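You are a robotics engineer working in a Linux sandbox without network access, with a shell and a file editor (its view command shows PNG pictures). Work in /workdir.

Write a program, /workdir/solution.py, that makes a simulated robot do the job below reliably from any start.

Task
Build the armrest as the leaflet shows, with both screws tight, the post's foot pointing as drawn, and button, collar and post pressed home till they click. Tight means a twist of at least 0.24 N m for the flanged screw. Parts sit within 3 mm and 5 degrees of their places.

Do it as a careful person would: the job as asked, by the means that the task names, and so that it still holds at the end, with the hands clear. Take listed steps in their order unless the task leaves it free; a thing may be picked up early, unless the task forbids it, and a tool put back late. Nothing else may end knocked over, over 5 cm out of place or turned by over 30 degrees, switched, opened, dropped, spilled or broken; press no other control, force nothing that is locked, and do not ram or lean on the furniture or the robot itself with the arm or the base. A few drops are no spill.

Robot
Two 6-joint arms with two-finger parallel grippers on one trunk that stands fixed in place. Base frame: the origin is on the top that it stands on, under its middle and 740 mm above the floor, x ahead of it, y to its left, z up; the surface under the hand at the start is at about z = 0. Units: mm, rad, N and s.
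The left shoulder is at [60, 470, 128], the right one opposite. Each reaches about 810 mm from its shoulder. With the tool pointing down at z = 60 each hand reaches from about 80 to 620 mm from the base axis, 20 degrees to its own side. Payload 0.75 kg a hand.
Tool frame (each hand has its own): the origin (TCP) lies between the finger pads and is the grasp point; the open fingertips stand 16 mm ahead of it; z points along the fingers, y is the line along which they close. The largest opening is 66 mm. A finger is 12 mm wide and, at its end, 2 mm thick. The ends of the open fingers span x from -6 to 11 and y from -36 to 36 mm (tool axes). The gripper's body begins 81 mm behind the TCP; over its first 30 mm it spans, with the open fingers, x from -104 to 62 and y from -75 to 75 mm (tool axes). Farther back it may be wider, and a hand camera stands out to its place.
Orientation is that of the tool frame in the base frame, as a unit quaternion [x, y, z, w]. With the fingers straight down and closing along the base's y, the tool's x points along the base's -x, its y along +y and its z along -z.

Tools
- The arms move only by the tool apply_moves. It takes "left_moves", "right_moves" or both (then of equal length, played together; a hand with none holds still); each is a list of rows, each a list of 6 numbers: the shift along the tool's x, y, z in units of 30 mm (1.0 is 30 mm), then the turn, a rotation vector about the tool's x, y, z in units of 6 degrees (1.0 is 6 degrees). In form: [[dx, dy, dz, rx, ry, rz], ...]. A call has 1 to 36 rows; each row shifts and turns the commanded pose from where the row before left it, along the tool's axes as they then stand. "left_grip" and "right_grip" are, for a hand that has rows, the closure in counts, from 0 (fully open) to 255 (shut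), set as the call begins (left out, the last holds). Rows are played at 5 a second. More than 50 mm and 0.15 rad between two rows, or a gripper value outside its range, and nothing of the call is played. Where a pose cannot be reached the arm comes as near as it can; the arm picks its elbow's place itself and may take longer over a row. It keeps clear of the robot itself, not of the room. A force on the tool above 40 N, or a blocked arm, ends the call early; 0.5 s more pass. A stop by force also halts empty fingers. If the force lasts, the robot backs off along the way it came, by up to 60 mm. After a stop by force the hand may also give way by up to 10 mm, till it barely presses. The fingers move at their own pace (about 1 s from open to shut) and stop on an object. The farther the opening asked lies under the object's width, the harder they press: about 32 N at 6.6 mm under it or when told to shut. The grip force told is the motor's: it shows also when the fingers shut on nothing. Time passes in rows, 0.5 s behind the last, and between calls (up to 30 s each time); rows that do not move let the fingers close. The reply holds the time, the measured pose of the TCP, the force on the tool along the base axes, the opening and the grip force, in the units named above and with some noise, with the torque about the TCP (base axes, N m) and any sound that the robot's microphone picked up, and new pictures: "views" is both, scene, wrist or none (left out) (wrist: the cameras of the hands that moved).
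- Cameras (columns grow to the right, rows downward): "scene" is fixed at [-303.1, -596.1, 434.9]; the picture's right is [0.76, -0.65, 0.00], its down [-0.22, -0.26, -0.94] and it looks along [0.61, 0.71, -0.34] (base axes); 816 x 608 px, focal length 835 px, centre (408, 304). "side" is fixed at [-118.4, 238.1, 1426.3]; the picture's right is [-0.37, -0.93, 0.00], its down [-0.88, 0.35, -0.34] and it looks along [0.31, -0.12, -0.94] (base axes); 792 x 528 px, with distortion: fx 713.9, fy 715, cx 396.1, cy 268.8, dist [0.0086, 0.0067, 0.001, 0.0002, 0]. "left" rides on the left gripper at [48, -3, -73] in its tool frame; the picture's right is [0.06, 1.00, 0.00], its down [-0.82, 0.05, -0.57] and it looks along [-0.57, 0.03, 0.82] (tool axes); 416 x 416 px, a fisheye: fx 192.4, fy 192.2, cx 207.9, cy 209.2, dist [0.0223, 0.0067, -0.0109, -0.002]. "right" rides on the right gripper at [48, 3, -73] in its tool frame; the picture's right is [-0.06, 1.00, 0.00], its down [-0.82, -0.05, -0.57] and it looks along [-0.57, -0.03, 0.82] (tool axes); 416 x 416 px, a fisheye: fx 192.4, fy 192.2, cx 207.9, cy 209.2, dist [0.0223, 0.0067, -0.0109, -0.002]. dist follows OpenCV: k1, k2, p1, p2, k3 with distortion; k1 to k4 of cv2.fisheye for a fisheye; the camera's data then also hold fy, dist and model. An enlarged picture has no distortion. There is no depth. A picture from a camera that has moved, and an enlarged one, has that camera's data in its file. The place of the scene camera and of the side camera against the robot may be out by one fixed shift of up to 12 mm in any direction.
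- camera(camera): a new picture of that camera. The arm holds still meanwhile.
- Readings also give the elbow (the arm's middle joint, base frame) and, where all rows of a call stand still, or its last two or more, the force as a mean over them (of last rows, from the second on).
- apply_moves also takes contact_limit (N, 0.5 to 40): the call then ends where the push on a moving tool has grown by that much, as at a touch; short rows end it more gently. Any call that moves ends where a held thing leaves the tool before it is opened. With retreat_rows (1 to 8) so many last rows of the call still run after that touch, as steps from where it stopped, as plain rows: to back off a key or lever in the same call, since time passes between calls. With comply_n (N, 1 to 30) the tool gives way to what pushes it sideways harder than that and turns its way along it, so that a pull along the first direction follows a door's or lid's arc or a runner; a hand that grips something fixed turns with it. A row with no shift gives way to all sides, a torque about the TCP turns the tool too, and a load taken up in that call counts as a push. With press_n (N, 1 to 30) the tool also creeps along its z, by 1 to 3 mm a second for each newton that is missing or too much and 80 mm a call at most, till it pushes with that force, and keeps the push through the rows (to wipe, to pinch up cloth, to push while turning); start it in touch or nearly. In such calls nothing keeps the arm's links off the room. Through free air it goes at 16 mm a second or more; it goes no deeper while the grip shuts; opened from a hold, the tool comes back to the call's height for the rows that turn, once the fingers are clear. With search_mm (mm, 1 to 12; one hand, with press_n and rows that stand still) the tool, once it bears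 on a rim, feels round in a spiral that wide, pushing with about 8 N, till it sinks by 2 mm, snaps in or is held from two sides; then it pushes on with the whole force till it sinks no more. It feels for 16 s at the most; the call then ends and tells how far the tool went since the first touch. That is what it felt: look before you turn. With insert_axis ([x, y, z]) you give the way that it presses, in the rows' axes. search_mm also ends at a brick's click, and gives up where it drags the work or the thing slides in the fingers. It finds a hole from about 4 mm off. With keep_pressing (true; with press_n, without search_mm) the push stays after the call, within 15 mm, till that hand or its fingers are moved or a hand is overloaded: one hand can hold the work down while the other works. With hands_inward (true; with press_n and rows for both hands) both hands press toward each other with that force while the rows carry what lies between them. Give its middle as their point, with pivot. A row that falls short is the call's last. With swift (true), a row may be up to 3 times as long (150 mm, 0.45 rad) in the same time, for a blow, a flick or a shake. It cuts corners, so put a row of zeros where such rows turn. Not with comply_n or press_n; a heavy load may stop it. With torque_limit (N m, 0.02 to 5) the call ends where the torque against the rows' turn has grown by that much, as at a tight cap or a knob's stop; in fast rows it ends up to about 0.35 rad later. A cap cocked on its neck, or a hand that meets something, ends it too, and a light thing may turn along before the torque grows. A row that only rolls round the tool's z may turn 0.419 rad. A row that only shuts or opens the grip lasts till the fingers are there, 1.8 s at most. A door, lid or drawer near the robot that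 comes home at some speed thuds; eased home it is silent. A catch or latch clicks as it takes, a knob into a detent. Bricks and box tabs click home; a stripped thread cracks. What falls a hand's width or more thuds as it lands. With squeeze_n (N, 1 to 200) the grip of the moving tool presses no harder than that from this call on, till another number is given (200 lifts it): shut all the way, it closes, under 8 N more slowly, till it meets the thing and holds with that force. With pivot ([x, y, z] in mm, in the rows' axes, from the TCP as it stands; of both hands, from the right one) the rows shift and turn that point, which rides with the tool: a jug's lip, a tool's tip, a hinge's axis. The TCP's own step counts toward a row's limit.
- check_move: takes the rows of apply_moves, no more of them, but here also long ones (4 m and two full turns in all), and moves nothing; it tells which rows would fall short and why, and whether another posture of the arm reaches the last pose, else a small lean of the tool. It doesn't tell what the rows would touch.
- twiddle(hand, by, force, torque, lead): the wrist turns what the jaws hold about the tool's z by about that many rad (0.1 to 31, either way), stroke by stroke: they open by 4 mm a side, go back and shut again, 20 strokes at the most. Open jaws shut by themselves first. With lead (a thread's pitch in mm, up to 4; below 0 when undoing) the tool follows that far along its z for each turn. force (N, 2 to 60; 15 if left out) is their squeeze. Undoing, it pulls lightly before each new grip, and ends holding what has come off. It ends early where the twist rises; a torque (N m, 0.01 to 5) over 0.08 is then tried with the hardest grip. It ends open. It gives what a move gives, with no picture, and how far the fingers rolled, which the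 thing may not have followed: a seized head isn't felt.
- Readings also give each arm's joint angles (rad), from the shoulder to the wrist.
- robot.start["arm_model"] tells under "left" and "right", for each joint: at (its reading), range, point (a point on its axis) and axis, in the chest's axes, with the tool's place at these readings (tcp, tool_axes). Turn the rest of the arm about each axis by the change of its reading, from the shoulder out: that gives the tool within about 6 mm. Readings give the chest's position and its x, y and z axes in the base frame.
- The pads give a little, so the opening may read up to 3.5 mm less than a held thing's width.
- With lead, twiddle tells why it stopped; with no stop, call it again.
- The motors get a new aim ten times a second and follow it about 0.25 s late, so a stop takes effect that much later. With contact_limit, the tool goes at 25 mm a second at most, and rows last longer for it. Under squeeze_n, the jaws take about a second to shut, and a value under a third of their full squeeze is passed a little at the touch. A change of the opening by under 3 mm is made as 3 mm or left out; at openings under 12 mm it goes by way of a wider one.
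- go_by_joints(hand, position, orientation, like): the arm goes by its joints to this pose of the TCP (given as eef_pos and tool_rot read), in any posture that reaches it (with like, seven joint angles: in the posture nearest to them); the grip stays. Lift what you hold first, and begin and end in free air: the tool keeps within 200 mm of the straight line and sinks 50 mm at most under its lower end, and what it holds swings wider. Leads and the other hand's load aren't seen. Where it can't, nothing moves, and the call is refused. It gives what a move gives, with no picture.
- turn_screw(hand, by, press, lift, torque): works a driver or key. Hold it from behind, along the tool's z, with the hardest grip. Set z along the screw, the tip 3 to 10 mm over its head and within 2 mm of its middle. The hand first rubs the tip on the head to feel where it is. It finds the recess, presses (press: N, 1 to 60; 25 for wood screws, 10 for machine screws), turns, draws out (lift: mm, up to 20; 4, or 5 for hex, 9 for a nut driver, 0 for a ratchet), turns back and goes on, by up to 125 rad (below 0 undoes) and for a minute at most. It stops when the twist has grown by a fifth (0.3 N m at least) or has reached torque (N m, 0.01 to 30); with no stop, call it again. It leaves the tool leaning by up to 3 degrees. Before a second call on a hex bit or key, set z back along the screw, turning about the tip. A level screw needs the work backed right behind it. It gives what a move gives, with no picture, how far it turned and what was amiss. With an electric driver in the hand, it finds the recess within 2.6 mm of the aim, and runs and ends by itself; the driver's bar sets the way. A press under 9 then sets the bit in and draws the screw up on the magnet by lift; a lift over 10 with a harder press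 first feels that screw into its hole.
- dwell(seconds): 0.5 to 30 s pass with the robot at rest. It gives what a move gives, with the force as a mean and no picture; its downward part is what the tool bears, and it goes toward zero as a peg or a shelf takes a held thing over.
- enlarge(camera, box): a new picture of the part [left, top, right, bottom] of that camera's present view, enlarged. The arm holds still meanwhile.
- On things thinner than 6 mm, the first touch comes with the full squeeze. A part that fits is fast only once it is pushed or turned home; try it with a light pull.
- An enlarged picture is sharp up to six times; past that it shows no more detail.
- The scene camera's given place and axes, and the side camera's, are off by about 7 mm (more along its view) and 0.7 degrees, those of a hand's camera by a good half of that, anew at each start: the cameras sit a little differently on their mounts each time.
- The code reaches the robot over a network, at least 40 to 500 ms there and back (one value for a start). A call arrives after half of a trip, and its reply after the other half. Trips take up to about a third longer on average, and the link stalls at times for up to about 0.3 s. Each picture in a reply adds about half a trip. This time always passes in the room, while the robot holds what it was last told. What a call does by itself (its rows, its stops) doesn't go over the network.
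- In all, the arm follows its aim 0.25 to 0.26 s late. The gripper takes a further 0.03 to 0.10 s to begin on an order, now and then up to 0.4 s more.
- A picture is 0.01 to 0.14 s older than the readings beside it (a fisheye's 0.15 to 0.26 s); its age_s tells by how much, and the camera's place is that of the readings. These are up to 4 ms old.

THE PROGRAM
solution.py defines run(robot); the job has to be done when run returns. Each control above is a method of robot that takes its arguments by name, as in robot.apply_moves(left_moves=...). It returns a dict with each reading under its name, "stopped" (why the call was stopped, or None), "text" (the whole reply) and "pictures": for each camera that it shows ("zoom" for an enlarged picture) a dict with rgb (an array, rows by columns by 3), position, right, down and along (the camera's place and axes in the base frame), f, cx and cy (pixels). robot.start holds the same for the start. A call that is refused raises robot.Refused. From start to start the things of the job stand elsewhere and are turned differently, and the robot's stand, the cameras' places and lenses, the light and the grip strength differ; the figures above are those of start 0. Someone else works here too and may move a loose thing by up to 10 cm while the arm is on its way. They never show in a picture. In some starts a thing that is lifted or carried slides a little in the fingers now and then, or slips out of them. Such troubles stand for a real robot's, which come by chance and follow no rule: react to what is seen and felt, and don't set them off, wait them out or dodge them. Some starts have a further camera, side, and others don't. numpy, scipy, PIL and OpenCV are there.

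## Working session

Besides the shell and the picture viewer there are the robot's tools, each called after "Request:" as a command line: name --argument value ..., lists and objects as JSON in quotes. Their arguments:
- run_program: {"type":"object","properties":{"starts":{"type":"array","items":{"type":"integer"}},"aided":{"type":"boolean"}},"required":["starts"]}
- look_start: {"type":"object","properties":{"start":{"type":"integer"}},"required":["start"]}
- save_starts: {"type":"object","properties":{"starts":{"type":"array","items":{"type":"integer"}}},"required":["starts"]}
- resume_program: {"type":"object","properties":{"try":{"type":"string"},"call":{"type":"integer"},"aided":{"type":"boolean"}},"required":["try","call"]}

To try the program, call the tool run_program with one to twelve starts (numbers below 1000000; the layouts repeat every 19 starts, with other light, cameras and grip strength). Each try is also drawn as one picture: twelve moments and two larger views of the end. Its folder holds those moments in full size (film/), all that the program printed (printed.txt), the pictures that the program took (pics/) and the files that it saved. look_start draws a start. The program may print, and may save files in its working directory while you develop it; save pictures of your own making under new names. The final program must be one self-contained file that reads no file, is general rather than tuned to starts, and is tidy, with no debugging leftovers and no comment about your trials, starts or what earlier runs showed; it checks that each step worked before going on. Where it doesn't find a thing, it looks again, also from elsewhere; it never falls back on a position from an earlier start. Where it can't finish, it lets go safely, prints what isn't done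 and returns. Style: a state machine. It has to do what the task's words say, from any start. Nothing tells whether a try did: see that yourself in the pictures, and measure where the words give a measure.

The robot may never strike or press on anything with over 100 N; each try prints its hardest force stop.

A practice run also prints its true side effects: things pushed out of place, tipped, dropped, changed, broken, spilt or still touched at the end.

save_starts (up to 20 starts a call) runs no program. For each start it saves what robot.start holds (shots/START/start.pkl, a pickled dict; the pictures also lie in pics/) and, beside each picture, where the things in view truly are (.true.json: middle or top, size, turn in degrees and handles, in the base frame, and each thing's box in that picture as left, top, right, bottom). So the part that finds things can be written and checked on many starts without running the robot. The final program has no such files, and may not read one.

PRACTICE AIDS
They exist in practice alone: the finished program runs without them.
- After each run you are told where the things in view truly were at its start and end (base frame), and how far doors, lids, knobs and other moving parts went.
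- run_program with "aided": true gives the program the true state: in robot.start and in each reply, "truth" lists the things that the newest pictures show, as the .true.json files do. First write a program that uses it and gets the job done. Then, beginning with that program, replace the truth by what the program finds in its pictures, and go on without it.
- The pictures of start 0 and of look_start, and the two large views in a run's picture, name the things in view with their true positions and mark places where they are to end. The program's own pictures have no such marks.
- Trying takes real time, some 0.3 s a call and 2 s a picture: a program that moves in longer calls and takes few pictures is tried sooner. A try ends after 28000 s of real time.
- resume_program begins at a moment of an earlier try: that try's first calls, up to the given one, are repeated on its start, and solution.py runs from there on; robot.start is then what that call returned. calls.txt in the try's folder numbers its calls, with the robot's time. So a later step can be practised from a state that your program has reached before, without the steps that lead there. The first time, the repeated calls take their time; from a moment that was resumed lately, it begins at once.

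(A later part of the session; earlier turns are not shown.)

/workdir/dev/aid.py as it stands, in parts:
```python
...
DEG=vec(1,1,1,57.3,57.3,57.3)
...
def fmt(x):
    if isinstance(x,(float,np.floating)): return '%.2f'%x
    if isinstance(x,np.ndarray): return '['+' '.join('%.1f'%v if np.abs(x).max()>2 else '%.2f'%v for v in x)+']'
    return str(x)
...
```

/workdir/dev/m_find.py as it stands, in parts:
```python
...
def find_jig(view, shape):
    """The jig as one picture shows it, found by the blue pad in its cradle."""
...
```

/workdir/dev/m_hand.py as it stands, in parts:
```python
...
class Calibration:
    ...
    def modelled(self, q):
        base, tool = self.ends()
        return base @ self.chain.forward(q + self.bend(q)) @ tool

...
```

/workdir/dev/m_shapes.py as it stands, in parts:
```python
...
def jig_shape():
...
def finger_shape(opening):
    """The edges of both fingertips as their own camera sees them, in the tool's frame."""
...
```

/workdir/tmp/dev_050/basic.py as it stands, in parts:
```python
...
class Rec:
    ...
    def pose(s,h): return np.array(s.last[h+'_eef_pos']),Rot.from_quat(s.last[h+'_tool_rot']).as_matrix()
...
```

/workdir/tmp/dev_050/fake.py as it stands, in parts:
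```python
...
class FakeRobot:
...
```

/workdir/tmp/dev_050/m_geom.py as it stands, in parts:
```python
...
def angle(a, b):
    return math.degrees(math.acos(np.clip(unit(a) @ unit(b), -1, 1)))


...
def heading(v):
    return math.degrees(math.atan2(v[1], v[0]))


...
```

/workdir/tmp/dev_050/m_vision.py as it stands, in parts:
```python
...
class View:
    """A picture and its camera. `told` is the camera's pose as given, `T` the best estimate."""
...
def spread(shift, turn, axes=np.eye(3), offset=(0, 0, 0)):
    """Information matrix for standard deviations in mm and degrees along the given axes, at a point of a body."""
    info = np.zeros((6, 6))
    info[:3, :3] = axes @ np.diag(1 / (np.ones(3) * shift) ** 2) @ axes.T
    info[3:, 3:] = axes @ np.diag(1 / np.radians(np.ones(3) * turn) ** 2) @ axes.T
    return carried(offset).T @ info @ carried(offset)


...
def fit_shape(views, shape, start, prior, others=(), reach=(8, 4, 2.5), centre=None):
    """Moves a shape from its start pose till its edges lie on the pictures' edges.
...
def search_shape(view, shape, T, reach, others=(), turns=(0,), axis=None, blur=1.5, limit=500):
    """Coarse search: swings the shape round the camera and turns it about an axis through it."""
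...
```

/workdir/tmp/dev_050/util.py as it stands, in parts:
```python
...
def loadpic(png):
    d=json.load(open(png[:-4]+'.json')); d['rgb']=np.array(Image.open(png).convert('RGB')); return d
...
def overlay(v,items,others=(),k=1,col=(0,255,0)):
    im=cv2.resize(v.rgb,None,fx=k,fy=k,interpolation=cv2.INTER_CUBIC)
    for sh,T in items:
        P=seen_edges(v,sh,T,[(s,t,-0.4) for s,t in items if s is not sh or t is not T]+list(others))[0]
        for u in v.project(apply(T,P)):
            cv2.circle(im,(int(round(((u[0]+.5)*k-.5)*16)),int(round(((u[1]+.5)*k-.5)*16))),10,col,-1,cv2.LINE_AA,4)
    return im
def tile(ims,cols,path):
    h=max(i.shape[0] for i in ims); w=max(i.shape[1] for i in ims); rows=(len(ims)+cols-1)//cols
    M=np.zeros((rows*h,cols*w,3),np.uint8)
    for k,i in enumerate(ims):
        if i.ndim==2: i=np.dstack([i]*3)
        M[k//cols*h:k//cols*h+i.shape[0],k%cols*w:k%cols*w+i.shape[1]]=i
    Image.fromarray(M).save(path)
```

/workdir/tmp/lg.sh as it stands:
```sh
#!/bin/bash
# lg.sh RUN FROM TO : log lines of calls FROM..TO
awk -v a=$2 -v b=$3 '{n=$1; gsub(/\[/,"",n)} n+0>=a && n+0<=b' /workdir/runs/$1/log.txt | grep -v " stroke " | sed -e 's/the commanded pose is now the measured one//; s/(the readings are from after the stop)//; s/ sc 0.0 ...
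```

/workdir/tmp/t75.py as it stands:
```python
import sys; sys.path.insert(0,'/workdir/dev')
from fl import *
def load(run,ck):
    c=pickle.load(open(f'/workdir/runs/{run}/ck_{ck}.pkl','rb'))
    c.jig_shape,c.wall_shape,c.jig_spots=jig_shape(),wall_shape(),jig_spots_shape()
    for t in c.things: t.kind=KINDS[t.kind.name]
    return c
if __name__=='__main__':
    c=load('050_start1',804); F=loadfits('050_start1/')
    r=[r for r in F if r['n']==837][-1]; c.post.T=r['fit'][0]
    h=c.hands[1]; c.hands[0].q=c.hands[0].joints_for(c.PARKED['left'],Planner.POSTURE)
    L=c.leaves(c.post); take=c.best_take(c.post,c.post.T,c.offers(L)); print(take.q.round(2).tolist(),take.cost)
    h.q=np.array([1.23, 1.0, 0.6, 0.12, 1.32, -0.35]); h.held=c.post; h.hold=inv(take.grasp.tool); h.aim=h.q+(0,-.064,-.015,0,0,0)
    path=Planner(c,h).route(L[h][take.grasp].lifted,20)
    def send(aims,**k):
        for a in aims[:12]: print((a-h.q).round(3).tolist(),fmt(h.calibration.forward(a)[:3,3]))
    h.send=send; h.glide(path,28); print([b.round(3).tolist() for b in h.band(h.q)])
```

```bash
cd /workdir; cat > tmp/t91.py <<'EOF'
import sys; sys.path.insert(0,'/workdir/dev')
from fake import *
from util import *
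r=FakeRobot(27); s=r.start
print([(t['name'],t['centre']) for t in s['truth']])
J=jig_shape()
for name,p in s['pictures'].items():
    f=find_jig(View(p),J); print(name,fmt(f.p),heading(f.T[:3,0]),angle(f.T[:3,2],EZ),f.share,f.count)
sys.path.insert(0,'/workdir/tmp')
from t75 import load
c=load('051_start27',167)
print(c.jig.round(2))
for h in c.hands:
    print(h.side,np.degrees(h.calibration.x[:9]).round(1),h.calibration.x[9:].round(2),'mount',fmt(gap(h.mount,h.told_mount)*DEG),len(h.calibration.sightings))
    for q,T,cov in h.calibration.sightings: print('   ',q.round(2).tolist(),fmt(gap(T,h.calibration.modelled(q))*DEG),fmt(np.sqrt(np.diag(cov))*DEG))
EOF
python tmp/t91.py; grep -n "LEAFLET" -B1 -A6 dev/m_parts.py | head -60; grep -n "def leaflet_shape" -A16 dev/m_shapes.py
```

```text
[('backing plate', [385.0, 190.0, 24.0]), ('arm sleeve', [450.0, 358.0, 50.0]), ('button spring', [281.0, 97.0, 13.0]), ('flanged screw', [315.0, -45.0, 9.0]), ('flanged screw', [279.0, 260.0, 9.0]), ('height button', [316.0, 4.0, 11.0]), ('guide collar', [143.0, 41.0, 9.0]), ('arm post', [270.0, -148.0, 22.0]), ('cross screwdriver', [379.0, -345.0, 15.0]), ('marker pen', [705.0, -455.0, 9.0]), ('insulating tape', [685.0, 465.0, 10.0]), ('leaflet', [647.0, 126.0, 133.0])]
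scene [401.0 -29.9 -1.6] -0.039450925535768226 0.4140889115596929 0.9496379552577542 1161
right [0.00 0.00 0.00] 0.0 0.00011459665254114654 0.0 0
left [354.3 17.5 -15.5] -6.411632475613988 4.20243189194797 0.7177724303884496 240
side [398.3 -23.3 1.1] -0.20187266679189653 0.22786157220788045 0.8883626522327469 1200
[[  1.    0.    0.  384.6]
 [ -0.    1.    0.  -11.9]
 [  0.    0.    1.   -0. ]
 [  0.    0.    0.    1. ]]
left [ 0.  -0.3 -0.9  0.1  1.1 -4.8  0.4 -0.1  0. ] [ -9.3 -21.2   2.8   0.    2.2   0.1  -0.    0.   -0.   -0. ] mount [3.3 0.9 -9.2 -0.3 -0.3 -0.0] 5
    [-0.07, -0.09, 1.52, -0.0, 1.71, -0.07] [-2.6 -2.0 12.5 1.2 -0.9 -0.3] [1.66 0.72 1.79 0.17 0.23 0.12]
    [-0.55, 0.39, 1.27, -0.04, 1.26, 1.41] [0.5 -2.2 1.7 0.6 -0.0 -0.3] [0.7 0.9 2.3 0.3 0.2 0.1]
    [-0.6, -0.1, 2.2, 0.0, 1.03, 1.5] [-3.6 1.9 4.8 0.6 -0.5 0.7] [3.3 3.2 4.5 0.7 2.1 0.2]
    [-0.54, 0.22, 1.78, 0.0, 1.13, 1.45] [1.14 0.94 1.61 0.30 0.13 -0.05] [1.44 1.19 1.93 0.28 0.34 0.23]
    [-0.34, -0.03, 1.73, 0.02, 1.43, 0.88] [-0.24 0.28 -1.99 -0.25 -0.15 0.20] [2.1 2.2 4.1 0.3 0.5 0.1]
right [-1.  -0.1 -0.8  6.8 -0.9  1.7 -0.1  0.   0.2] [-8.2 -0.6 -1.8 -0.   0.2  0.  -0.2 -0.  -0.   0. ] mount [-1.16 -1.11 1.18 0.11 -0.01 0.01] 20
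    [0.0, -0.07, 1.73, -0.0, 1.49, -0.0] [2.3 -0.3 -2.8 0.0 0.4 0.2] [0.97 0.50 1.34 0.18 0.15 0.10]
    [1.11, -0.01, 1.65, -0.13, 1.53, -0.36] [-0.4 -7.3 -0.6 0.8 -0.2 0.2] [0.98 0.93 1.31 0.18 0.30 0.12]
    [0.59, 0.38, 1.18, -0.12, 1.36, -1.31] [0.21 0.05 -1.16 0.04 -0.11 -0.05] [0.79 0.41 1.12 0.16 0.24 0.06]
    [0.83, 0.3, 1.59, -0.11, 1.28, -1.38] [0.24 0.16 -0.11 0.01 0.14 0.10] [0.24 0.25 0.25 0.15 0.13 0.05]
    [0.94, 0.2, 1.73, -0.12, 1.24, 0.12] [0.60 0.04 0.28 0.06 0.37 0.05] [0.34 0.37 0.31 0.20 0.19 0.08]
    [0.87, 0.42, 1.4, -0.12, 1.35, -2.4] [0.04 -0.22 -0.41 0.13 -0.06 0.00] [0.37 0.24 0.18 0.14 0.20 0.06]
    [0.89, 0.26, 1.65, -0.13, 1.25, -1.38] [0.06 0.34 0.31 0.02 0.16 0.14] [0.23 0.30 0.27 0.19 0.13 0.05]
    [1.0, 0.15, 1.8, -0.12, 1.22, 0.12] [0.22 -0.05 0.25 0.11 0.14 -0.02] [0.39 0.34 0.37 0.16 0.22 0.10]
    [0.92, 0.38, 1.47, -0.12, 1.32, -2.4] [0.27 0.15 -0.01 0.04 0.08 0.04] [0.16 0.24 0.16 0.13 0.10 0.04]
    [0.36, -0.03, 1.68, -0.13, 1.52, -0.79] [1.8 0.6 -2.5 0.2 0.2 0.1] [1.54 0.77 1.84 0.19 0.32 0.09]
    [0.75, 0.75, 0.56, -0.11, 1.61, -0.24] [0.27 -1.03 -1.87 0.28 0.34 -0.43] [0.48 0.50 0.59 0.13 0.15 0.05]
    [1.04, -0.43, 2.06, -0.12, 1.54, 0.48] [1.35 -0.08 0.57 0.11 0.24 0.20] [1.5 2.5 1.8 0.4 0.3 0.3]
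    [1.25, 0.43, 1.03, -0.13, 1.71, -1.15] [1.22 -0.18 1.13 0.21 0.20 -0.10] [0.63 0.78 0.70 0.17 0.19 0.08]
    [0.36, -0.1, 2.12, -0.12, 1.15, -1.41] [1.0 2.1 0.0 -0.3 0.4 0.2] [1.6 1.4 2.0 0.3 0.3 0.2]
    [0.73, -0.16, 2.18, -0.12, 1.15, -1.44] [0.31 0.03 0.29 -0.07 0.27 0.35] [1.46 0.79 1.29 0.33 0.32 0.26]
    [0.49, -0.15, 2.17, -0.13, 1.15, -1.42] [0.78 1.17 1.06 -0.36 0.56 0.10] [1.68 0.91 1.62 0.31 0.41 0.23]
    [0.81, 0.72, 0.94, -0.09, 1.26, -1.36] [-0.10 -0.07 -0.59 0.08 -0.10 -0.16] [0.34 0.51 0.39 0.22 0.23 0.05]
    [0.99, 0.52, 1.23, -0.12, 1.41, -1.37] [-0.12 -0.41 0.57 0.25 0.03 -0.03] [0.19 0.33 0.20 0.17 0.11 0.06]
    [1.08, 0.42, 1.41, -0.13, 1.34, 0.13] [0.09 -0.11 1.02 0.17 0.11 0.12] [0.24 0.23 0.25 0.13 0.17 0.05]
    [1.01, 0.69, 0.95, -0.12, 1.53, -2.38] [-0.22 -0.02 0.12 0.05 0.01 -0.07] [0.19 0.24 0.17 0.11 0.11 0.06]
151-    tipped(-88.5, axis=EY), 24, levels=(0, 14, 40), in_hand=driver_shape(0.3, 0.6, 1, 4))
152:LEAFLET = Kind(
153-    "leaflet", leaflet_shape(),
154-    {"white": np.r_[lattice(2, np.linspace(-203, 203, 9), 5), lattice(20, (-203, 203), 40)],
155-     "bench": np.r_[lattice(-9, np.linspace(-203, 203, 9), 0), lattice((0, 15), (-222, 222), 0)]}, rests=tipped(0))
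156-PAD = Kind("pad", studs_shape())
157-STAND = Kind("stand", stand_shape())
165:def leaflet_shape():
166-    """The stand's sheet leans back toward +x from its front edge, which runs along y."""
167-    shape = Shape(6.0)
168-    shape.line((0, -210, 0.5), (0, 210, 0.5), -EX, EZ, weight=2)
169-    for s in (1, -1):
170-        shape.line((0, s * 210, 1), (140, s * 210, 265), -EX, s * EY)
171-    for k in range(8):
172-        shape.solid((17.5 * k + 195) / 2, 0, 0, 33.2 * (k + 1), (195 - 17.5 * k) / 2, 210)
173-    return shape
174-
175-
176-def stand_shape():
177-    """The robot's own foot and the feet of its arms, in the base frame."""
178-    shape = Shape()
179-    shape.drum(0, 0, 0, 130, 60, weight=0)
180-    shape.drum(-30, 0, 0, 900, 60, weight=0)
181-    for side in (1, -1):
```

View /workdir/runs/051_start27/pics/000_scene.png

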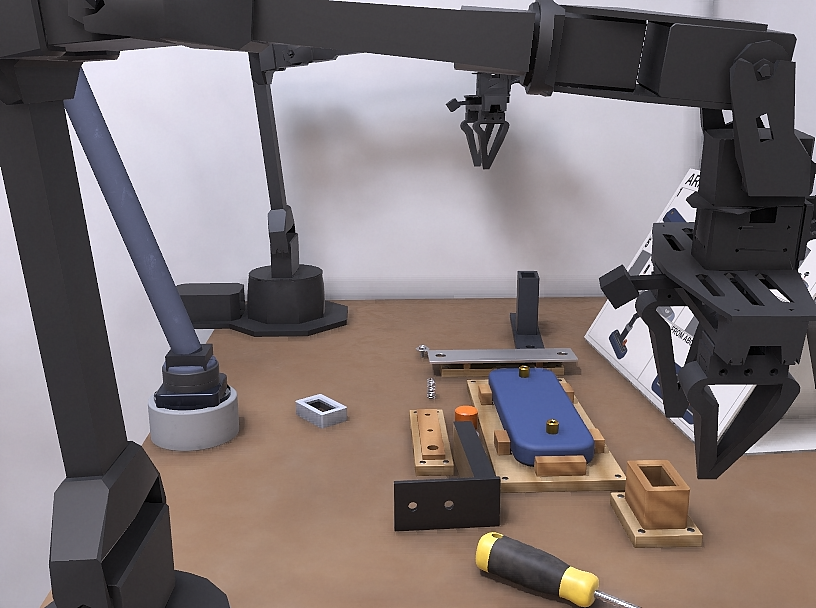

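```bash
cd /workdir; cat > tmp/t92.py <<'EOF'
import sys; sys.path.insert(0,'/workdir/dev'); sys.path.insert(0,'/workdir/tmp')
from t75 import *
for d in sorted(glob.glob('/workdir/runs/05[01]_*')+glob.glob('/workdir/runs/049_*')):
    cks=sorted(int(p.split('_')[-1][:-4]) for p in glob.glob(d+'/ck_*.pkl'))
    if not cks: continue
    try: c=load(os.path.basename(d),cks[0])
    except Exception as e: print(d,e); continue
    print(os.path.basename(d),cks[0],*[h.side[0]+' '+fmt(gap(h.mount,h.told_mount)*DEG)+' n%d'%len(h.calibration.sightings)+' off'+fmt(np.degrees(h.calibration.x[3:6])) for h in c.hands])
EOF
python tmp/t92.py
```

```text
049_start0 69 l [-3.5 -1.9 1.3 0.1 -0.1 -0.0] n7 off[-2.7 2.3 -1.0] r [2.9 1.7 -6.9 0.2 0.1 -0.3] n8 off[-4.1 -3.9 -2.4]
049_start2 60 l [4.0 6.0 -7.9 -0.3 0.2 0.1] n5 off[2.6 1.1 0.4] r [-0.0 2.2 0.7 0.5 0.1 0.2] n8 off[1.1 3.3 -1.8]
049_start6 59 l [-0.5 2.8 1.8 -0.4 0.2 0.2] n3 off[0.66 -1.07 -0.36] r [1.38 -0.31 0.12 0.40 -0.22 0.27] n10 off[2.7 -2.0 0.7]
050_start1 61 l [0.0 1.8 6.4 -0.4 0.1 0.1] n4 off[-1.74 -0.55 1.56] r [0.33 -0.47 -1.52 -0.02 -0.04 0.50] n9 off[-1.55 -0.04 -0.22]
050_start10 65 l [3.1 -3.6 -2.5 0.1 0.1 0.0] n6 off[2.5 -0.3 1.0] r [-4.0 -1.4 -0.1 0.2 0.1 0.4] n8 off[-2.3 0.3 -1.9]
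050_start12 63 l [1.9 -4.5 1.9 -0.2 0.0 -0.5] n6 off[-1.5 0.1 2.0] r [-0.6 4.4 2.8 0.3 0.0 0.5] n8 off[-4.8 -1.4 3.1]
050_start13 61 l [-0.9 3.0 -4.3 -0.4 0.0 0.1] n5 off[-0.20 0.20 -0.35] r [-0.57 -0.82 0.11 0.11 0.25 0.29] n8 off[-2.4 0.4 0.9]
050_start15 69 l [1.2 -0.6 2.2 -0.0 0.1 0.1] n7 off[-2.8 -0.4 -1.4] r [0.21 1.50 -0.23 0.09 0.24 -0.01] n8 off[-0.71 -1.01 0.95]
050_start16 59 l [-1.52 0.85 -1.04 -0.11 0.14 -0.20] n3 off[-4.3 -2.4 -3.3] r [-0.01 -0.48 1.66 -0.04 0.25 0.17] n10 off[2.2 -1.4 -0.7]
050_start3 63 l [-3.6 -2.2 2.2 -0.1 -0.0 -0.2] n3 off[0.25 -0.83 -0.69] r [3.1 3.9 -4.5 -0.0 -0.1 0.2] n11 off[1.87 -1.93 0.91]
050_start4 64 l [-1.0 5.2 4.7 -0.3 0.2 -0.3] n5 off[-0.67 1.39 -0.50] r [-0.1 0.3 -5.1 0.3 0.2 0.1] n9 off[-4.3 -0.0 -3.3]
050_start5 65 l [7.8 0.6 -3.4 -0.6 0.0 -0.4] n6 off[2.0 -3.1 2.9] r [5.9 -1.1 -4.6 0.2 0.0 0.3] n8 off[-4.0 0.2 -3.6]
050_start6 59 l [-0.5 2.8 1.8 -0.4 0.2 0.2] n3 off[0.63 -1.03 -0.35] r [1.38 -0.32 0.12 0.40 -0.22 0.27] n10 off[2.7 -1.9 0.8]
050_start7 57 l [7.3 -0.8 -8.7 -0.2 0.5 0.4] n4 off[-2.1 -2.0 3.9] r [5.2 0.2 -6.4 0.4 0.0 0.2] n8 off[3.4 -1.9 3.6]
050_start9 61 l [3.2 -0.0 -2.6 -0.5 0.1 -0.3] n7 off[-3.5 -2.0 -3.1] r [7.6 0.2 -8.5 0.2 0.1 0.4] n6 off[-0.11 -0.47 0.26]
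051_start20 69 l [3.6 -1.6 3.1 -0.2 0.1 -0.1] n6 off[-1.71 -0.99 1.58] r [2.0 2.7 -6.1 0.3 -0.3 0.1] n9 off[-1.78 -0.12 -0.03]
051_start23 80 l [-5.3 -0.6 8.5 -0.2 0.0 -0.5] n5 off[-0.84 0.99 -0.57] r [-1.6 0.8 2.7 0.5 -0.1 0.1] n12 off[-4.3 -0.0 -3.2]
051_start27 167 l [3.3 0.9 -9.2 -0.3 -0.3 -0.0] n5 off[0.1 1.1 -4.8] r [-1.16 -1.11 1.18 0.11 -0.01 0.01] n20 off[6.8 -0.9 1.7]
051_start29 65 l [3.4 2.5 -1.6 -0.2 -0.2 -0.2] n6 off[2.5 -0.2 1.1] r [1.2 -0.8 3.7 0.3 0.1 -0.0] n8 off[-2.3 0.3 -2.0]
051_start30 57 l [-1.1 -0.1 -3.6 -0.4 0.1 -0.2] n4 off[-0.79 -1.53 0.81] r [-1.1 2.4 1.0 0.2 0.1 0.1] n8 off[1.5 0.8 -2.3]
051_start31 88 l [3.0 0.3 -2.9 0.1 -0.0 -0.0] n7 off[-1.5 0.1 2.2] r [-0.6 -1.5 3.2 0.3 -0.1 0.2] n13 off[-4.7 -1.2 3.1]
051_start32 60 l [1.02 -0.06 -0.30 0.14 -0.31 -0.26] n5 off[-0.24 0.30 -0.43] r [3.1 -0.1 2.2 0.3 0.2 0.2] n8 off[-2.3 0.4 0.8]
051_start33 60 l [-2.4 -2.2 6.5 -0.2 -0.1 0.2] n6 off[-0.90 -0.95 0.77] r [0.00 0.00 0.00 0.00 0.00 0.00] n7 off[0.9 1.9 2.7]
051_start34 65 l [-0.7 -3.5 -3.3 -0.4 0.5 -0.3] n6 off[-2.8 -0.5 -1.5] r [-6.3 -3.7 3.5 -0.3 -0.0 0.1] n8 off[-0.68 -0.97 0.93]
051_start35 59 l [-2.2 4.2 4.6 0.1 0.6 -0.0] n3 off[-4.3 -2.5 -3.3] r [-1.2 -3.8 3.0 -0.1 0.0 -0.1] n10 off[2.2 -1.4 -0.7]
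051_start36 61 l [-5.5 -2.4 4.8 -0.0 -0.4 0.0] n7 off[2.4 1.2 -1.0] r [0.97 0.26 -0.07 0.20 -0.28 -0.01] n6 off[-2.0 1.1 -0.6]
051_start37 57 l [-2.6 -3.2 3.6 -0.1 0.3 -0.0] n4 off[-0.0 -3.0 2.4] r [-2.7 2.3 3.7 0.1 0.2 0.2] n8 off[0.19 0.97 1.96]
```

```bash
cd /workdir; cat > tmp/t93.py <<'EOF'
import sys; sys.path.insert(0,'/workdir/dev'); sys.path.insert(0,'/workdir/tmp')
from t75 import *
c=load('051_start27',167)
h=c.hands[0]
v=View(loadpic('/workdir/runs/051_start27/pics/002_zoom.png')); v.T=h.told_mount
fingers=finger_shape(66)
for depth in np.arange(-15, 16, 2.5):
    start = search_shape(v, fingers, pose(depth * h.told_mount[:3, 2]), 45, blur=2.5)[1]
    fit = fit_shape([v], fingers, pose(start[:3, 3]), spread(6, 0.3), reach=(10, 6, 3, 2), centre=np.eye(4))
    print(depth,fmt(fit.p),'%.3f %.2f'%(fit.share,fit.rms),fit.count,fmt(np.sqrt(np.diag(fit.cov))*DEG))
v.T=h.mount
tile([overlay(v,[(fingers,np.eye(4))],k=2)],1,'/workdir/tmp/m.jpg')
EOF
python tmp/t93.py; grep -n "def finger_shape" -A22 dev/m_shapes.py; grep -n "FINGER_OUTLINE" -A4 dev/m_shapes.py | head -20
```

```text
-15.0 [7.4 5.2 -16.1] 0.468 0.26 44 [0.07 0.14 0.37 0.17 0.24 0.28]
-12.5 [4.6 3.4 -9.2] 0.414 0.18 46 [0.16 0.16 0.49 0.17 0.24 0.28]
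-10.0 [3.5 -1.5 -10.7] 0.778 0.14 83 [0.04 0.05 0.12 0.12 0.14 0.08]
-7.5 [0.90 1.13 -0.03] 0.538 0.55 59 [0.09 0.15 0.44 0.17 0.23 0.28]
-5.0 [-4.7 -1.5 -2.3] 0.537 0.25 65 [0.05 0.08 0.20 0.12 0.15 0.18]
-2.5 [0.55 1.81 -1.34] 0.808 0.45 91 [0.04 0.04 0.12 0.11 0.15 0.07]
0.0 [-4.3 -1.5 0.4] 0.537 0.25 66 [0.05 0.09 0.23 0.12 0.16 0.19]
2.5 [-3.9 -1.5 2.6] 0.536 0.31 67 [0.05 0.09 0.25 0.12 0.16 0.20]
5.0 [-2.9 -1.5 9.5] 0.984 0.20 115 [0.04 0.04 0.09 0.09 0.12 0.07]
7.5 [-2.9 -1.5 9.5] 0.984 0.20 115 [0.04 0.04 0.09 0.09 0.12 0.07]
10.0 [-2.9 -1.5 9.5] 0.984 0.20 115 [0.04 0.04 0.09 0.09 0.12 0.07]
12.5 [-2.9 -1.5 9.5] 0.984 0.20 115 [0.04 0.04 0.09 0.09 0.12 0.07]
15.0 [-2.9 -1.5 9.5] 0.984 0.20 115 [0.04 0.04 0.09 0.09 0.12 0.07]
197:def finger_shape(opening):
198-    """The edges of both fingertips as their own camera sees them, in the tool's frame."""
199-    shape = Shape(1.5, swell=0.01)
200-    for s in (1, -1):
201-        corners = TIP + (FINGER_OUTLINE + (0, opening / 2, 0)) * (1, s, 1)
202-        shape.line(corners[1], corners[1] + (7, s * 16.43, -36), -EZ, EX, trim=1.5)
203-        shape.line(corners[-1], corners[-2], -EZ, EX, trim=1.5)
204-        shape.line(corners[0], corners[-1], -EZ, EX, trim=1, weight=2)
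205-    return shape
206-
207-
208-FINGER_OUTLINE = np.array([(5.14, 0, 0), (5.14, 1.54, 0), (16, 26, -55), (22, 26, -57), (25, 30, -64), (24, 31, -72),
209-                           (16, 34, -78), (16, 34, -92), (-22, 7, -92), (-37, 7, -70), (-21.7, 4.7, -46), (-5.14, 0, 0)])
210-
211-
212-@functools.cache
213-def hand_balls(opening):
214-    """Balls (x, y, z, radius) that fill the fingers and the gripper, in the tool's frame."""
215-    balls = []
216-    for height in (0.5, 4, 8, 13, 19, 26, 35, 46, 58, 72, 86):
217-        back = min(height, 62)
218-        inner, outer = 0.1 * back, 1.54 + 0.45 * back
219-        near, far, radius = 5.14 + 0.2 * back + 8 * (height > 50), -5.14 - 0.4 * back, 0.5 + 0.08 * back
201:        corners = TIP + (FINGER_OUTLINE + (0, opening / 2, 0)) * (1, s, 1)
202-        shape.line(corners[1], corners[1] + (7, s * 16.43, -36), -EZ, EX, trim=1.5)
203-        shape.line(corners[-1], corners[-2], -EZ, EX, trim=1.5)
204-        shape.line(corners[0], corners[-1], -EZ, EX, trim=1, weight=2)
205-    return shape
--
208:FINGER_OUTLINE = np.array([(5.14, 0, 0), (5.14, 1.54, 0), (16, 26, -55), (22, 26, -57), (25, 30, -64), (24, 31, -72),
209-                           (16, 34, -78), (16, 34, -92), (-22, 7, -92), (-37, 7, -70), (-21.7, 4.7, -46), (-5.14, 0, 0)])
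210-
211-
212-@functools.cache
```

```bash
cd /workdir; bash tmp/lg.sh 051_start23 0 140 200 | head -60; cat > tmp/t94.py <<'EOF'
import sys; sys.path.insert(0,'/workdir/dev'); sys.path.insert(0,'/workdir/tmp')
from t75 import *
c=load(sys.argv[1],sys.argv[2])
print(c.jig[:3,3].round(1))
for h in c.hands:
    print(h.side,np.degrees(h.calibration.x[:9]).round(1),h.calibration.x[9:].round(2),'mount',fmt(gap(h.mount,h.told_mount)*DEG),len(h.calibration.sightings))
    for q,T,cov in h.calibration.sightings: print('   ',fmt(T[:3,3]),fmt(gap(T,h.calibration.modelled(q))*DEG),fmt(np.sqrt(np.diag(cov))*DEG))
EOF
python tmp/t94.py 051_start23 80
```

```text
10 6s leaflet  [487.2 22.3 -0.5] 1.00 0.83
26 31s large  plate sh 0.99 n 1599 sc 1.83 moved  p [288.3 188.0 23.8] tilt 0 ERR [0.04 -0.15 -0.24] yaw 0 tilt 0 z 22.0 #1
26 31s large  screwdriver sh 0.88 n 1122 sc 1.60 moved  p [229.0 -344.6 14.0] tilt 88 ERR [-1.7 3.1 -1.0] yaw -38 tilt 0 z 0.0 #2
26 31s large  sleeve sh 0.90 n 2192 sc 1.78 moved  p [311.5 359.5 49.4] tilt 1 ERR [-0.19 -0.61 -0.59] yaw -91 tilt 0 z 0.0 #3
26 31s large  post sh 0.91 n 1613 sc 1.69 moved  p [385.7 -108.6 26.7] tilt 84 ERR [0.25 -0.47 -1.31] yaw 65 tilt 84 z -4.0 #4
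30 42s examine l [379.6 59.5 10.0] 4 spr0:1.42 scr1:1.20 spr1:1.14 scr2:0.89 ERR [-1.7 -2.8 -0.1] yaw -119 tilt 0 z 0.0 #5
34 48s examine l [379.6 59.5 10.0] 4 spr0:1.87 spr0:1.26 scr1:1.14 scr1:0.98 ERR [0.90 -0.47 -1.76] yaw -119 tilt 0 z 0.0 #6
39 59s examine r [201.1 -207.3 10.0] 4 col0:1.77 spr1:1.11 spr0:0.97 scr1:0.81 ERR [-0.47 0.49 -0.68] yaw -11 tilt 0 z 0.0 #7
43 66s examine r [368.2 -153.0 10.0] 4 col2:0.78 scr1:0.68 spr1:0.53 ERR [111.0 46.7 25.6] yaw -11 tilt 0 z 0.0 #8
47 72s examine r [368.2 -153.0 10.0] 4 spr1:0.90 scr1:0.87 col0:0.76 col2:0.73 ERR [-45.3 -204.6 4.7] yaw -119 tilt 0 z 0.0 #9
51 81s examine r [368.2 -153.0 10.0] 4 spr1:0.75 spr1:0.73 scr1:0.73 col0:0.70 ERR [-45.3 -204.6 4.7] yaw -119 tilt 0 z 0.0 #10
55 88s examine r [182.6 -53.3 10.0] 4 scr0:2.11 scr1:1.88 but0:1.84 scr2:1.73 ERR [-0.01 0.36 -1.38] yaw -118 tilt 0 z 12.0 #11
59 94s examine r [182.6 -53.3 10.0] 4 scr0:2.08 scr0:2.08 scr1:1.43 scr1:1.38 ERR [-0.01 0.36 -1.38] yaw -118 tilt 0 z 12.0 #12
63 103s examine r [130.0 -68.8 10.0] 4 but1:1.69 but0:1.57 but2:1.29 ERR [0.26 0.10 -1.00] yaw -128 tilt 0 z 0.0 #13
67 108s examine r [130.0 -68.8 10.0] 4 but0:1.98 but1:1.62 but1:1.62 but0:1.15 ERR [0.03 0.41 -0.11] yaw -128 tilt 0 z 0.0 #14
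71 115s examine r [201.8 -297.7 10.0] 4  #15
76 127s examine l [185.5 285.4 10.0] 3.00 scr0:2.11 scr1:1.87 scr2:1.69 spr0:1.19 ERR [-0.57 -0.30 -1.42] yaw -163 tilt 0 z 0.0 #16
80 135s examine l [185.5 285.4 10.0] 3.00 scr0:2.11 scr0:2.10 scr1:1.31 scr1:1.27 ERR [-0.57 -0.30 -1.42] yaw -163 tilt 0 z 0.0 #17
80 135s state  ARRANGE
checkpoint 80 ARRANGE real 228 cpu 38
80 135s state  PLATE
checkpoint 80 PLATE real 268 cpu 46
87 152s refit r pad sh 0.77 n 97 moved [-0.18 -0.19 0.07 0.04 0.00 0.03] p [297.5 -17.1 44.1] tilt 0 ERR [-0.2 -0.2 13.1] yaw -90 tilt 0 z 12.0 #18
87 152s pick l plate 48 0.00 1.68 62
92 164s inspect l plate sh 0.97 n 558 sc 1.89 moved [-0.44 0.61 0.34 0.30 -0.36 0.03] p [287.8 188.6 24.3] tilt 0 ERR [-0.40 0.46 0.34] yaw 0 tilt 0 z 22.0 #19
96 171s at grasp l [-0.10 -0.10 0.99] [2.9 -4.7 -1.8]
98 174s closed l 47.20 33.20 48
99 176s leave l 0.04 1.10 56
  [100 apply_moves] stopped in row 6 (left hand): the held thing left the tool;  None
100 TROUBLE PLATE Stopped: the left hand was stopped: stopped in row 6 (left hand): the held thing left the tool;  ['run', 'do_plate', 'mount', 'set_in', 'travel', 'drive', 'glide', 'traced', 'send']
111 192s refit r pad sh 0.75 n 93 moved [-0.06 -0.22 0.06 0.04 -0.00 0.01] p [297.4 -17.3 44.1] tilt 0 ERR [-0.2 -0.4 13.1] yaw -90 tilt 0 z 12.0 #20
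120 205s large  plate sh 0.57 n 209 sc 1.36 moved  p [298.9 149.6 9.6] tilt 4 ERR [0.8 -1.5 -4.4] yaw 0 tilt 29 z 0.0 #21
120 TROUBLE PLATE Trouble: no hand can take the plate as it lies ['run', 'do_plate', 'mount', 'set_in', 'fetch', 'rearrange']
129 217s refit r pad sh 0.78 n 98 moved [0.07 0.07 0.05 0.03 -0.00 -0.01] p [297.5 -17.2 44.2] tilt 0 ERR [-0.2 -0.3 13.2] yaw -90 tilt 0 z 12.0 #22
138 230s large  plate sh 0.55 n 204 sc 1.33 moved  p [298.8 149.5 10.1] tilt 3 ERR [0.7 -1.6 -3.9] yaw 0 tilt 29 z 0.0 #23
138 TROUBLE PLATE Trouble: no hand can take the plate as it lies ['run', 'do_plate', 'mount', 'set_in', 'fetch', 'rearrange']
[297.7 -16.9   0. ]
left [ 0.2 -0.3  0.6 -0.8  1.  -0.6 -0.1  0.  -0. ] [ 9.2 -0.3  0.6 -0.  -0.1  0.1 -0.1  0.   0.  -0. ] mount [-5.3 -0.6 8.5 -0.2 0.0 -0.5] 5
    [325.5 269.4 278.1] [-0.23 -0.29 0.23 0.08 -0.09 0.01] [0.95 0.54 1.14 0.14 0.16 0.07]
    [442.9 151.0 218.1] [0.11 0.11 0.37 0.07 -0.04 0.02] [0.51 0.72 1.65 0.22 0.16 0.09]
    [406.1 96.6 110.2] [-0.32 -0.05 -0.39 -0.17 -0.02 0.09] [0.32 0.37 0.58 0.20 0.14 0.08]
    [348.5 92.1 114.4] [0.23 0.12 0.02 -0.03 0.16 -0.09] [0.38 0.29 0.38 0.17 0.18 0.06]
    [229.6 298.7 111.9] [-0.57 -0.98 -0.74 -0.02 -0.00 0.05] [4.4 6.5 8.7 0.8 1.8 0.5]
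right [ 0.8  0.2 -0.7 -4.3 -0.  -3.2  0.  -0.  -0.1] [-6.1  2.  -0.6  0.   0.3 -0.3  0.1 -0.  -0.  -0. ] mount [-1.6 0.8 2.7 0.5 -0.1 0.1] 12
    [286.8 -69.8 257.2] [2.6 -0.5 -0.1 -0.1 0.7 -0.0] [1.46 1.07 0.41 0.22 0.32 0.07]
    [142.1 -164.4 209.1] [1.14 -0.52 -0.10 0.27 0.12 -0.11] [1.06 0.99 0.95 0.20 0.29 0.12]
    [434.6 -175.7 211.0] [0.41 0.01 -1.17 -0.16 0.03 -0.01] [0.58 0.68 1.17 0.19 0.17 0.08]
    [232.3 -237.5 109.9] [0.02 -0.19 -0.59 0.20 0.15 0.14] [0.85 0.51 0.70 0.27 0.33 0.13]
    [389.8 -188.9 107.1] [0.8 -0.0 2.5 -0.8 -0.2 0.2] [0.20 0.15 0.42 0.09 0.15 0.04]
    [335.4 -179.1 107.9] [-0.12 0.08 -0.98 -0.00 0.06 0.06] [0.49 0.17 0.41 0.12 0.23 0.06]
    [408.4 -154.1 105.1] [0.31 -0.29 -1.33 0.20 0.26 -0.02] [0.23 0.40 0.42 0.18 0.15 0.11]
    [221.5 -76.2 108.8] [-0.12 -0.11 0.54 0.22 0.10 0.05] [0.20 0.30 0.23 0.15 0.12 0.07]
    [163.4 -92.0 109.0] [0.35 0.03 0.55 0.06 0.14 0.02] [0.22 0.19 0.29 0.13 0.15 0.04]
    [168.3 -87.8 107.8] [0.45 -0.13 1.01 0.32 0.44 -0.05] [0.52 0.30 0.30 0.19 0.30 0.07]
    [132.2 -154.1 73.9] [-0.48 -0.04 0.41 0.13 0.49 -0.04] [0.18 0.26 0.36 0.08 0.14 0.04]
    [227.7 -331.8 106.0] [0.61 0.14 -0.43 -0.25 0.25 0.14] [1.54 0.80 1.56 0.41 0.49 0.20]
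```

```bash
cd /workdir; cat dev/m_skill.py
```

```text
from m_stock import *


# ---------------------------------------------------------------------------
# Handling: taking a part, turning it over if need be, putting it down
# ---------------------------------------------------------------------------
class Handler(Finder):
    SNUG = (4, 2.5)         # how far each finger opens where a part is let go

    def inspect(self, hand, thing):
        """Measures a loose thing from where the hand stands; tells whether it is still there."""
        kind = thing.kind
        self.look(hand, (thing.middle, kind.radius + 16))
        prior = spread((8, 8, 0.7 * kind.lean), (kind.lean, kind.lean, 8), offset=thing.middle - thing.T[:3, 3])
        fit = scored([self.sight(hand.views[-1], thing)], kind, self.match(hand, thing, kind.resting(thing.T), prior))
        self.note("inspect", hand, thing, fit)
        if fit.score > 0.75:
            thing.T = fit.T
            self.turned_round(hand, thing)
        else:
            thing.lose()
        return thing.T is not None

    def turned_round(self, hand, thing):
        """Whether a part's key shows at its other end; if so, its pose is put right."""
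        key, screens, evidence = thing.kind.key, self.screens(thing), []
        poses = [thing.T, thing.T @ pose(R=about(EZ, 180))]
        for T in poses if key else ():
            view = hand.picture(apply(T, key.rows[:, :3].mean(0)), 26)
            hand.views.remove(view)
            share = fit_shape([view], key, T, spread(1, 0.2), screens, (9, 5, 3)).share
            evidence.append((share - 0.4) * len(seen_edges(view, key, T, screens)[0]))
            self.note("key", hand, share, evidence[-1])
        if key and evidence[1] > evidence[0] + 8:
            thing.T = poses[1]
        return thing.T is poses[1]

    def measure_hold(self, hand):
        """Measures how the part sits in the fingers, from the present pictures; it may have slid or swung."""
        T, thing = hand.T, hand.held
        place, pinch = T @ hand.hold, apply(T @ hand.hold, hand.source.grasp.point)
        lever = pinch - place[:3, 3]
        prior = spread((2, 0.8, 2), (2, 5, 2), T[:3, :3], lever) + hand.felt * spread((99, 99, 0.3), 99)
        if thing.kind.ragged:
            prior += spread((99, 99, 0.2), 99, frame(pinch - (T @ hand.mount)[:3, 3], T[:3, 1]), lever)
        fit = self.match(hand, thing, place, prior)
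        if fit.share < 0.6:
            prior = spread((4, 0.8, 4), (3, 9, 3), T[:3, :3], lever)
            for swing in (0, 20, -20):
                other = self.match(hand, thing, pose(pinch, about(T[:3, 1], swing)) @ pose(-pinch) @ place, prior)
                fit = other if other.share > fit.share + 0.12 and other.count > 0.8 * fit.count else fit
        self.note("hold", hand, thing, fit)
        if fit.share > 0.35:
            hand.hold = inv(T) @ fit.T
        return fit.share > 0.35

    def tool_for(self, hand, place):
        """The tool's pose that puts the held part at a place."""
        return hand.held.kind.nearest(place, hand.T @ hand.hold) @ inv(hand.hold)

    # -- taking --------------------------------------------------------------
    def fetch(self, thing, offers):
        """Takes a thing with one of the grasps that `offers` lists, with their costs, for each hand."""
        for _ in range(7):
            if thing.T is None:
                self.search()
            if thing.T is None:
                if not self.move_aside(self.post):
                    raise Trouble(f"the {thing.kind.name} is nowhere to be seen")
                continue
            if any(self.burdens(other, thing) and self.move_aside(other, thing) for other in self.loose(but=thing)):
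                continue
            take = self.best_take(thing, thing.T, offers)
            if take is None:
                self.rearrange(thing, offers)
            elif self.pick(thing, take):
                return take.hand
        raise Trouble(f"the {thing.kind.name} could not be taken")

    def loose(self, but):
        return [thing for thing in self.things if thing is not but and not thing.fixed and thing.T is not None]

    def burdens(self, other, thing):
        """Whether lifting a thing would lift the other one too."""
        room, balls = Room([(other.kind.shape, other.T)]), thing.balls()
        lifted = min(room.clearance(balls + (0, 0, height, 0)) for height in range(6, 41, 3))
        return lifted < np.clip(room.clearance(balls), 0, 3) - 2.5

    def best_take(self, thing, place, offers, **options):
        takes = [Planner(self, hand, thing).cheapest(costs, thing.kind.alike(place), **options) for hand, costs in offers.items()]
        return min((take for take in takes if take), key=lambda take: take.cost, default=None)

    def pick(self, thing, stance):
        """Tells whether the thing is in the hand; if not, where it lies has been measured anew."""
        hand, grasp = stance.hand, stance.grasp
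        self.note("pick", hand, thing.kind.name, grasp.width, angle(stance.T[:3, 2], -EZ), stance.cost, stance.opening)
        self.attempt = stance
        self.travel(hand, stance.backed, stance.opening)
        if not self.inspect(hand, thing):
            return False
        place = thing.kind.nearest(thing.T, stance.place)
        T = place @ grasp.tool
        if (max(apart(T, stance.T)) > 12 or hand.line(T) is None or hand.joints_for(shifted(T, 28 * EZ)) is None
                or min(Planner(self, hand, thing).elbow_room(T, stance.opening, place)) < -1.2):
            return False
        hand.move(T @ pose(-16 * EZ))
        hand.settle(T @ pose(-16 * EZ), TIP, 1.8, 2, within=4)
        hand.move(T, 6)
        hand.settle(T, TIP, 1.0, 1.5, within=1.0)
        if grasp.ledge:
            hand.lower(apply(T, TIP)[2] - grasp.ledge - 1.5, TIP, 4)
        self.note("at grasp", hand, gap(hand.T @ pose(TIP), T @ pose(TIP))[:3], hand.force)
        hand.pause(opening=0, squeeze_n=200)
        hand.pause()
        self.note("closed", hand, hand.opening, hand.squeeze, grasp.width)
        if abs(hand.opening - grasp.width + 1.5) > 4:
            hand.pause(opening=stance.opening)
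            hand.back_off(Stance.BACK)
            hand.mishaps[grasp] += 1
            thing.lose()
            return False
        stance.place, stance.T, hold = place, T, inv(hand.T) @ place
        if thing is self.driver and self.home is None:
            self.home = place
        hand.held, hand.hold, hand.source, hand.felt = thing, shifted(hold, -apply(hold, grasp.point)[1] * EY), stance, False
        hand.move(shifted(hand.T, 28 * EZ), 8)
        if not self.still_holds(hand):
            raise Trouble(f"the {thing.kind.name} slipped out of the fingers")
        return True

    def still_holds(self, hand):
        """Whether the fingers still have their part; if not, it counts as lost."""
        if hand.held and hand.opening < 2:
            hand.held.T = self.where(hand.held)
            hand.held.lose()
            hand.held = None
        return hand.held is not None

    # -- putting down ----------------------------------------------------------
    def release(self, hand, opening):
        hand.held.T, hand.held = self.where(hand.held), None
        hand.pause(opening=opening)
        hand.back_off(Stance.BACK)

    def put(self, stance):
        """Sets the held thing down gently in this stance."""
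        hand, thing = stance.hand, stance.hand.held
        self.travel(hand, stance.lifted)
        self.look(hand, (apply(self.where(thing), thing.kind.middle), thing.kind.radius + 14))
        self.measure_hold(hand)
        T = self.tool_for(hand, stance.place)
        fingers = placed_balls(T, hand_balls(stance.opening))
        T = shifted(T, max(0, 1 - (fingers[:, 2] - fingers[:, 3]).min()) * EZ)
        if max(apart(T, stance.T)) > 30 or hand.line(shifted(T, 8 * EZ)) is None or hand.joints_for(T) is None:
            T = stance.T
        hand.move(hand.over(T, TIP, 9), 6)
        hand.lower(apply(T, TIP)[2], TIP, 5)
        self.note("put", hand, thing.kind.name, apply(hand.T, TIP) - apply(T, TIP), hand.force)
        self.release(hand, stance.opening)
        thing.lose()

    def let_go(self, hand):
        """The last resort: lowers the held thing where the hand is till it touches, and opens."""
        thing = hand.held
        for _ in range(30):
            if not hand.touching and apply(self.where(thing), thing.kind.points)[:, 2].min() > 1:
                hand.glide([hand.sunk(8, TIP)], 4, free=False)
        self.release(hand, hand.opening + 9)
        thing.lose()

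    def free_spots(self, thing, crews, shun=None):
        """Roomy spots on the bench, the handiest first. A hand of each crew reaches them; none is near the thing to shun."""
        room = Planner(self, self.hands[0], thing).room
        grid = level_grid(np.arange(110, 560, 15), np.arange(-420, 421, 15), 0).reshape(-1, 3)
        free = room.distances(grid + 10 * EZ, slice(None)).min(0)
        worth = np.minimum(free, thing.kind.radius + 45) - 0.04 * np.linalg.norm(grid - thing.middle, axis=1)
        worth[free < 0.4 * thing.kind.radius + 22] = -np.inf
        for crew in crews:
            worth -= np.min([hand.chain.strain(grid) for hand in crew], 0)
        if shun:
            worth[Room([(shun.kind.shape, shun.T)]).distances(grid, slice(None)).min(0) < thing.kind.radius + 85] = -np.inf
        for _ in range(14):
            if np.isfinite(worth.max()):
                spot = grid[worth.argmax()]
                worth[np.linalg.norm(grid - spot, axis=1) < 55] = -np.inf
                yield spot

    def placings(self, thing, spot):
        """The poses in which a thing can be let go on a spot, each with the pose that it then rests in."""
        kind, room = thing.kind, Planner(self, self.hands[0], thing).room
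        for start in kind.rests + kind.topples:
            rest = max(kind.rests, key=lambda rest: np.sum(rest[:3, :3] * start[:3, :3]))
            for yaw in [0] if kind.round and abs(start[2, 2]) > 0.99 else range(0, 360, 30):
                spin = pose(spot, about(EZ, yaw))
                if room.clearance(Thing(kind, spin @ start).balls(), 20) > 12:
                    yield spin @ start, spin @ rest

    def plan_shift(self, thing, start, offers=None, shun=None, shifts=1):
        """Cost and stances of taking a thing from `start` to a free spot, or None.

        With `offers`, one of those grasps is to suit the thing after so many shifts."""
        planners = [Planner(self, hand, thing) for hand in self.hands]
        takes = {planner: found for planner in planners if (found := planner.stances(thing.kind.alike(start)))}
        crews = [[planner.hand for planner in takes]]
        if offers and shifts == 1:
            crews.append([hand for hand in offers if offers[hand]])
        plans = []
        for count, spot in enumerate(self.free_spots(thing, crews, shun) if all(crews) else ()):
            for place, rest in self.placings(thing, spot):
                puts = [(planner.cheapest({grasp: take.cost for grasp, take in found.items()}, thing.kind.alike(place), plays=self.SNUG), found)
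                        for planner, found in takes.items()]
                for put, found in puts:
                    if put and shifts > 1:
                        if self.plan_shift(thing, rest, offers, shun):
                            return put.cost, found[put.grasp], put
                    elif onward := put and (self.best_take(thing, rest, offers) if offers else put):
                        plans.append((put.cost + onward.cost + count / 2, found[put.grasp], put))
            if count >= 3 and (plans or shifts > 1):
                break
        return min(plans, key=lambda plan: plan[0], default=None)

    def shift(self, thing, plan):
        """Carries out such a plan. Things that lay close may have been propped, so they are looked for anew."""
        _, take, put = plan
        if self.pick(thing, take):
            near = Room([(thing.kind.shape, take.place)])
            self.put(put)
            for other in self.loose(but=thing):
                if near.clearance(other.balls()) < 4:
                    other.lose()
            self.search()

    def move_aside(self, thing, shun=None):
        """Tells whether there was a way to take a thing elsewhere."""
        plan = None if thing.fixed or thing.T is None else self.plan_shift(thing, thing.T, shun=shun)
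        if plan:
            self.shift(thing, plan)
        return plan is not None

    def hinders(self, other, thing):
        """Whether a thing could be taken somehow if the other were not there."""
        T, other.T = other.T, None
        free = self.best_take(thing, thing.T, {hand: dict.fromkeys(thing.kind.grasps, 0) for hand in self.hands})
        other.T = T
        return free is not None

    def rearrange(self, thing, offers, shun=None):
        """Lays a thing so that it can be taken as needed, or clears away the part that is in the way."""
        plan = self.plan_shift(thing, thing.T, offers, shun) or self.plan_shift(thing, thing.T, offers, shun, 2)
        if plan:
            self.shift(thing, plan)
            return
        gaps = {other: Room([(other.kind.shape, other.T)]).clearance(thing.balls(), 90) for other in self.loose(but=thing)}
        near = (other for other in sorted(gaps, key=gaps.get) if gaps[other] < 4 or (gaps[other] < 80 and self.hinders(other, thing)))
        if not any(self.move_aside(other, thing) for other in near):
            thing.lose()
            raise Trouble(f"no hand can take the {thing.kind.name} as it lies")

    def homes(self):
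        """Poses that count as the screwdriver's place, in groups, the nearest first."""
        for far in (0, 12, 25):
            yield [T for way in range(0, 360, 45 if far else 360) for T in DRIVER.alike(shifted(self.home, far * about(EZ, way) @ EX))]

    def put_back(self, hand):
        """Sets the held thing down: the screwdriver in its place, a part where it was taken or on a free spot."""
        thing, stance = hand.held, hand.source
        if thing is self.driver:
            groups = self.homes()
        elif apply(stance.place, thing.kind.points)[:, 2].min() > 30:
            groups = ([T for place, _ in self.placings(thing, spot) for T in thing.kind.alike(place)] for spot in self.free_spots(thing, [[hand]]))
        else:
            groups = ()
        puts = (Planner(self, hand, thing).cheapest({stance.grasp: 0}, places, plays=self.SNUG) for places in groups)
        self.put(next((put for put in puts if put), stance))
```

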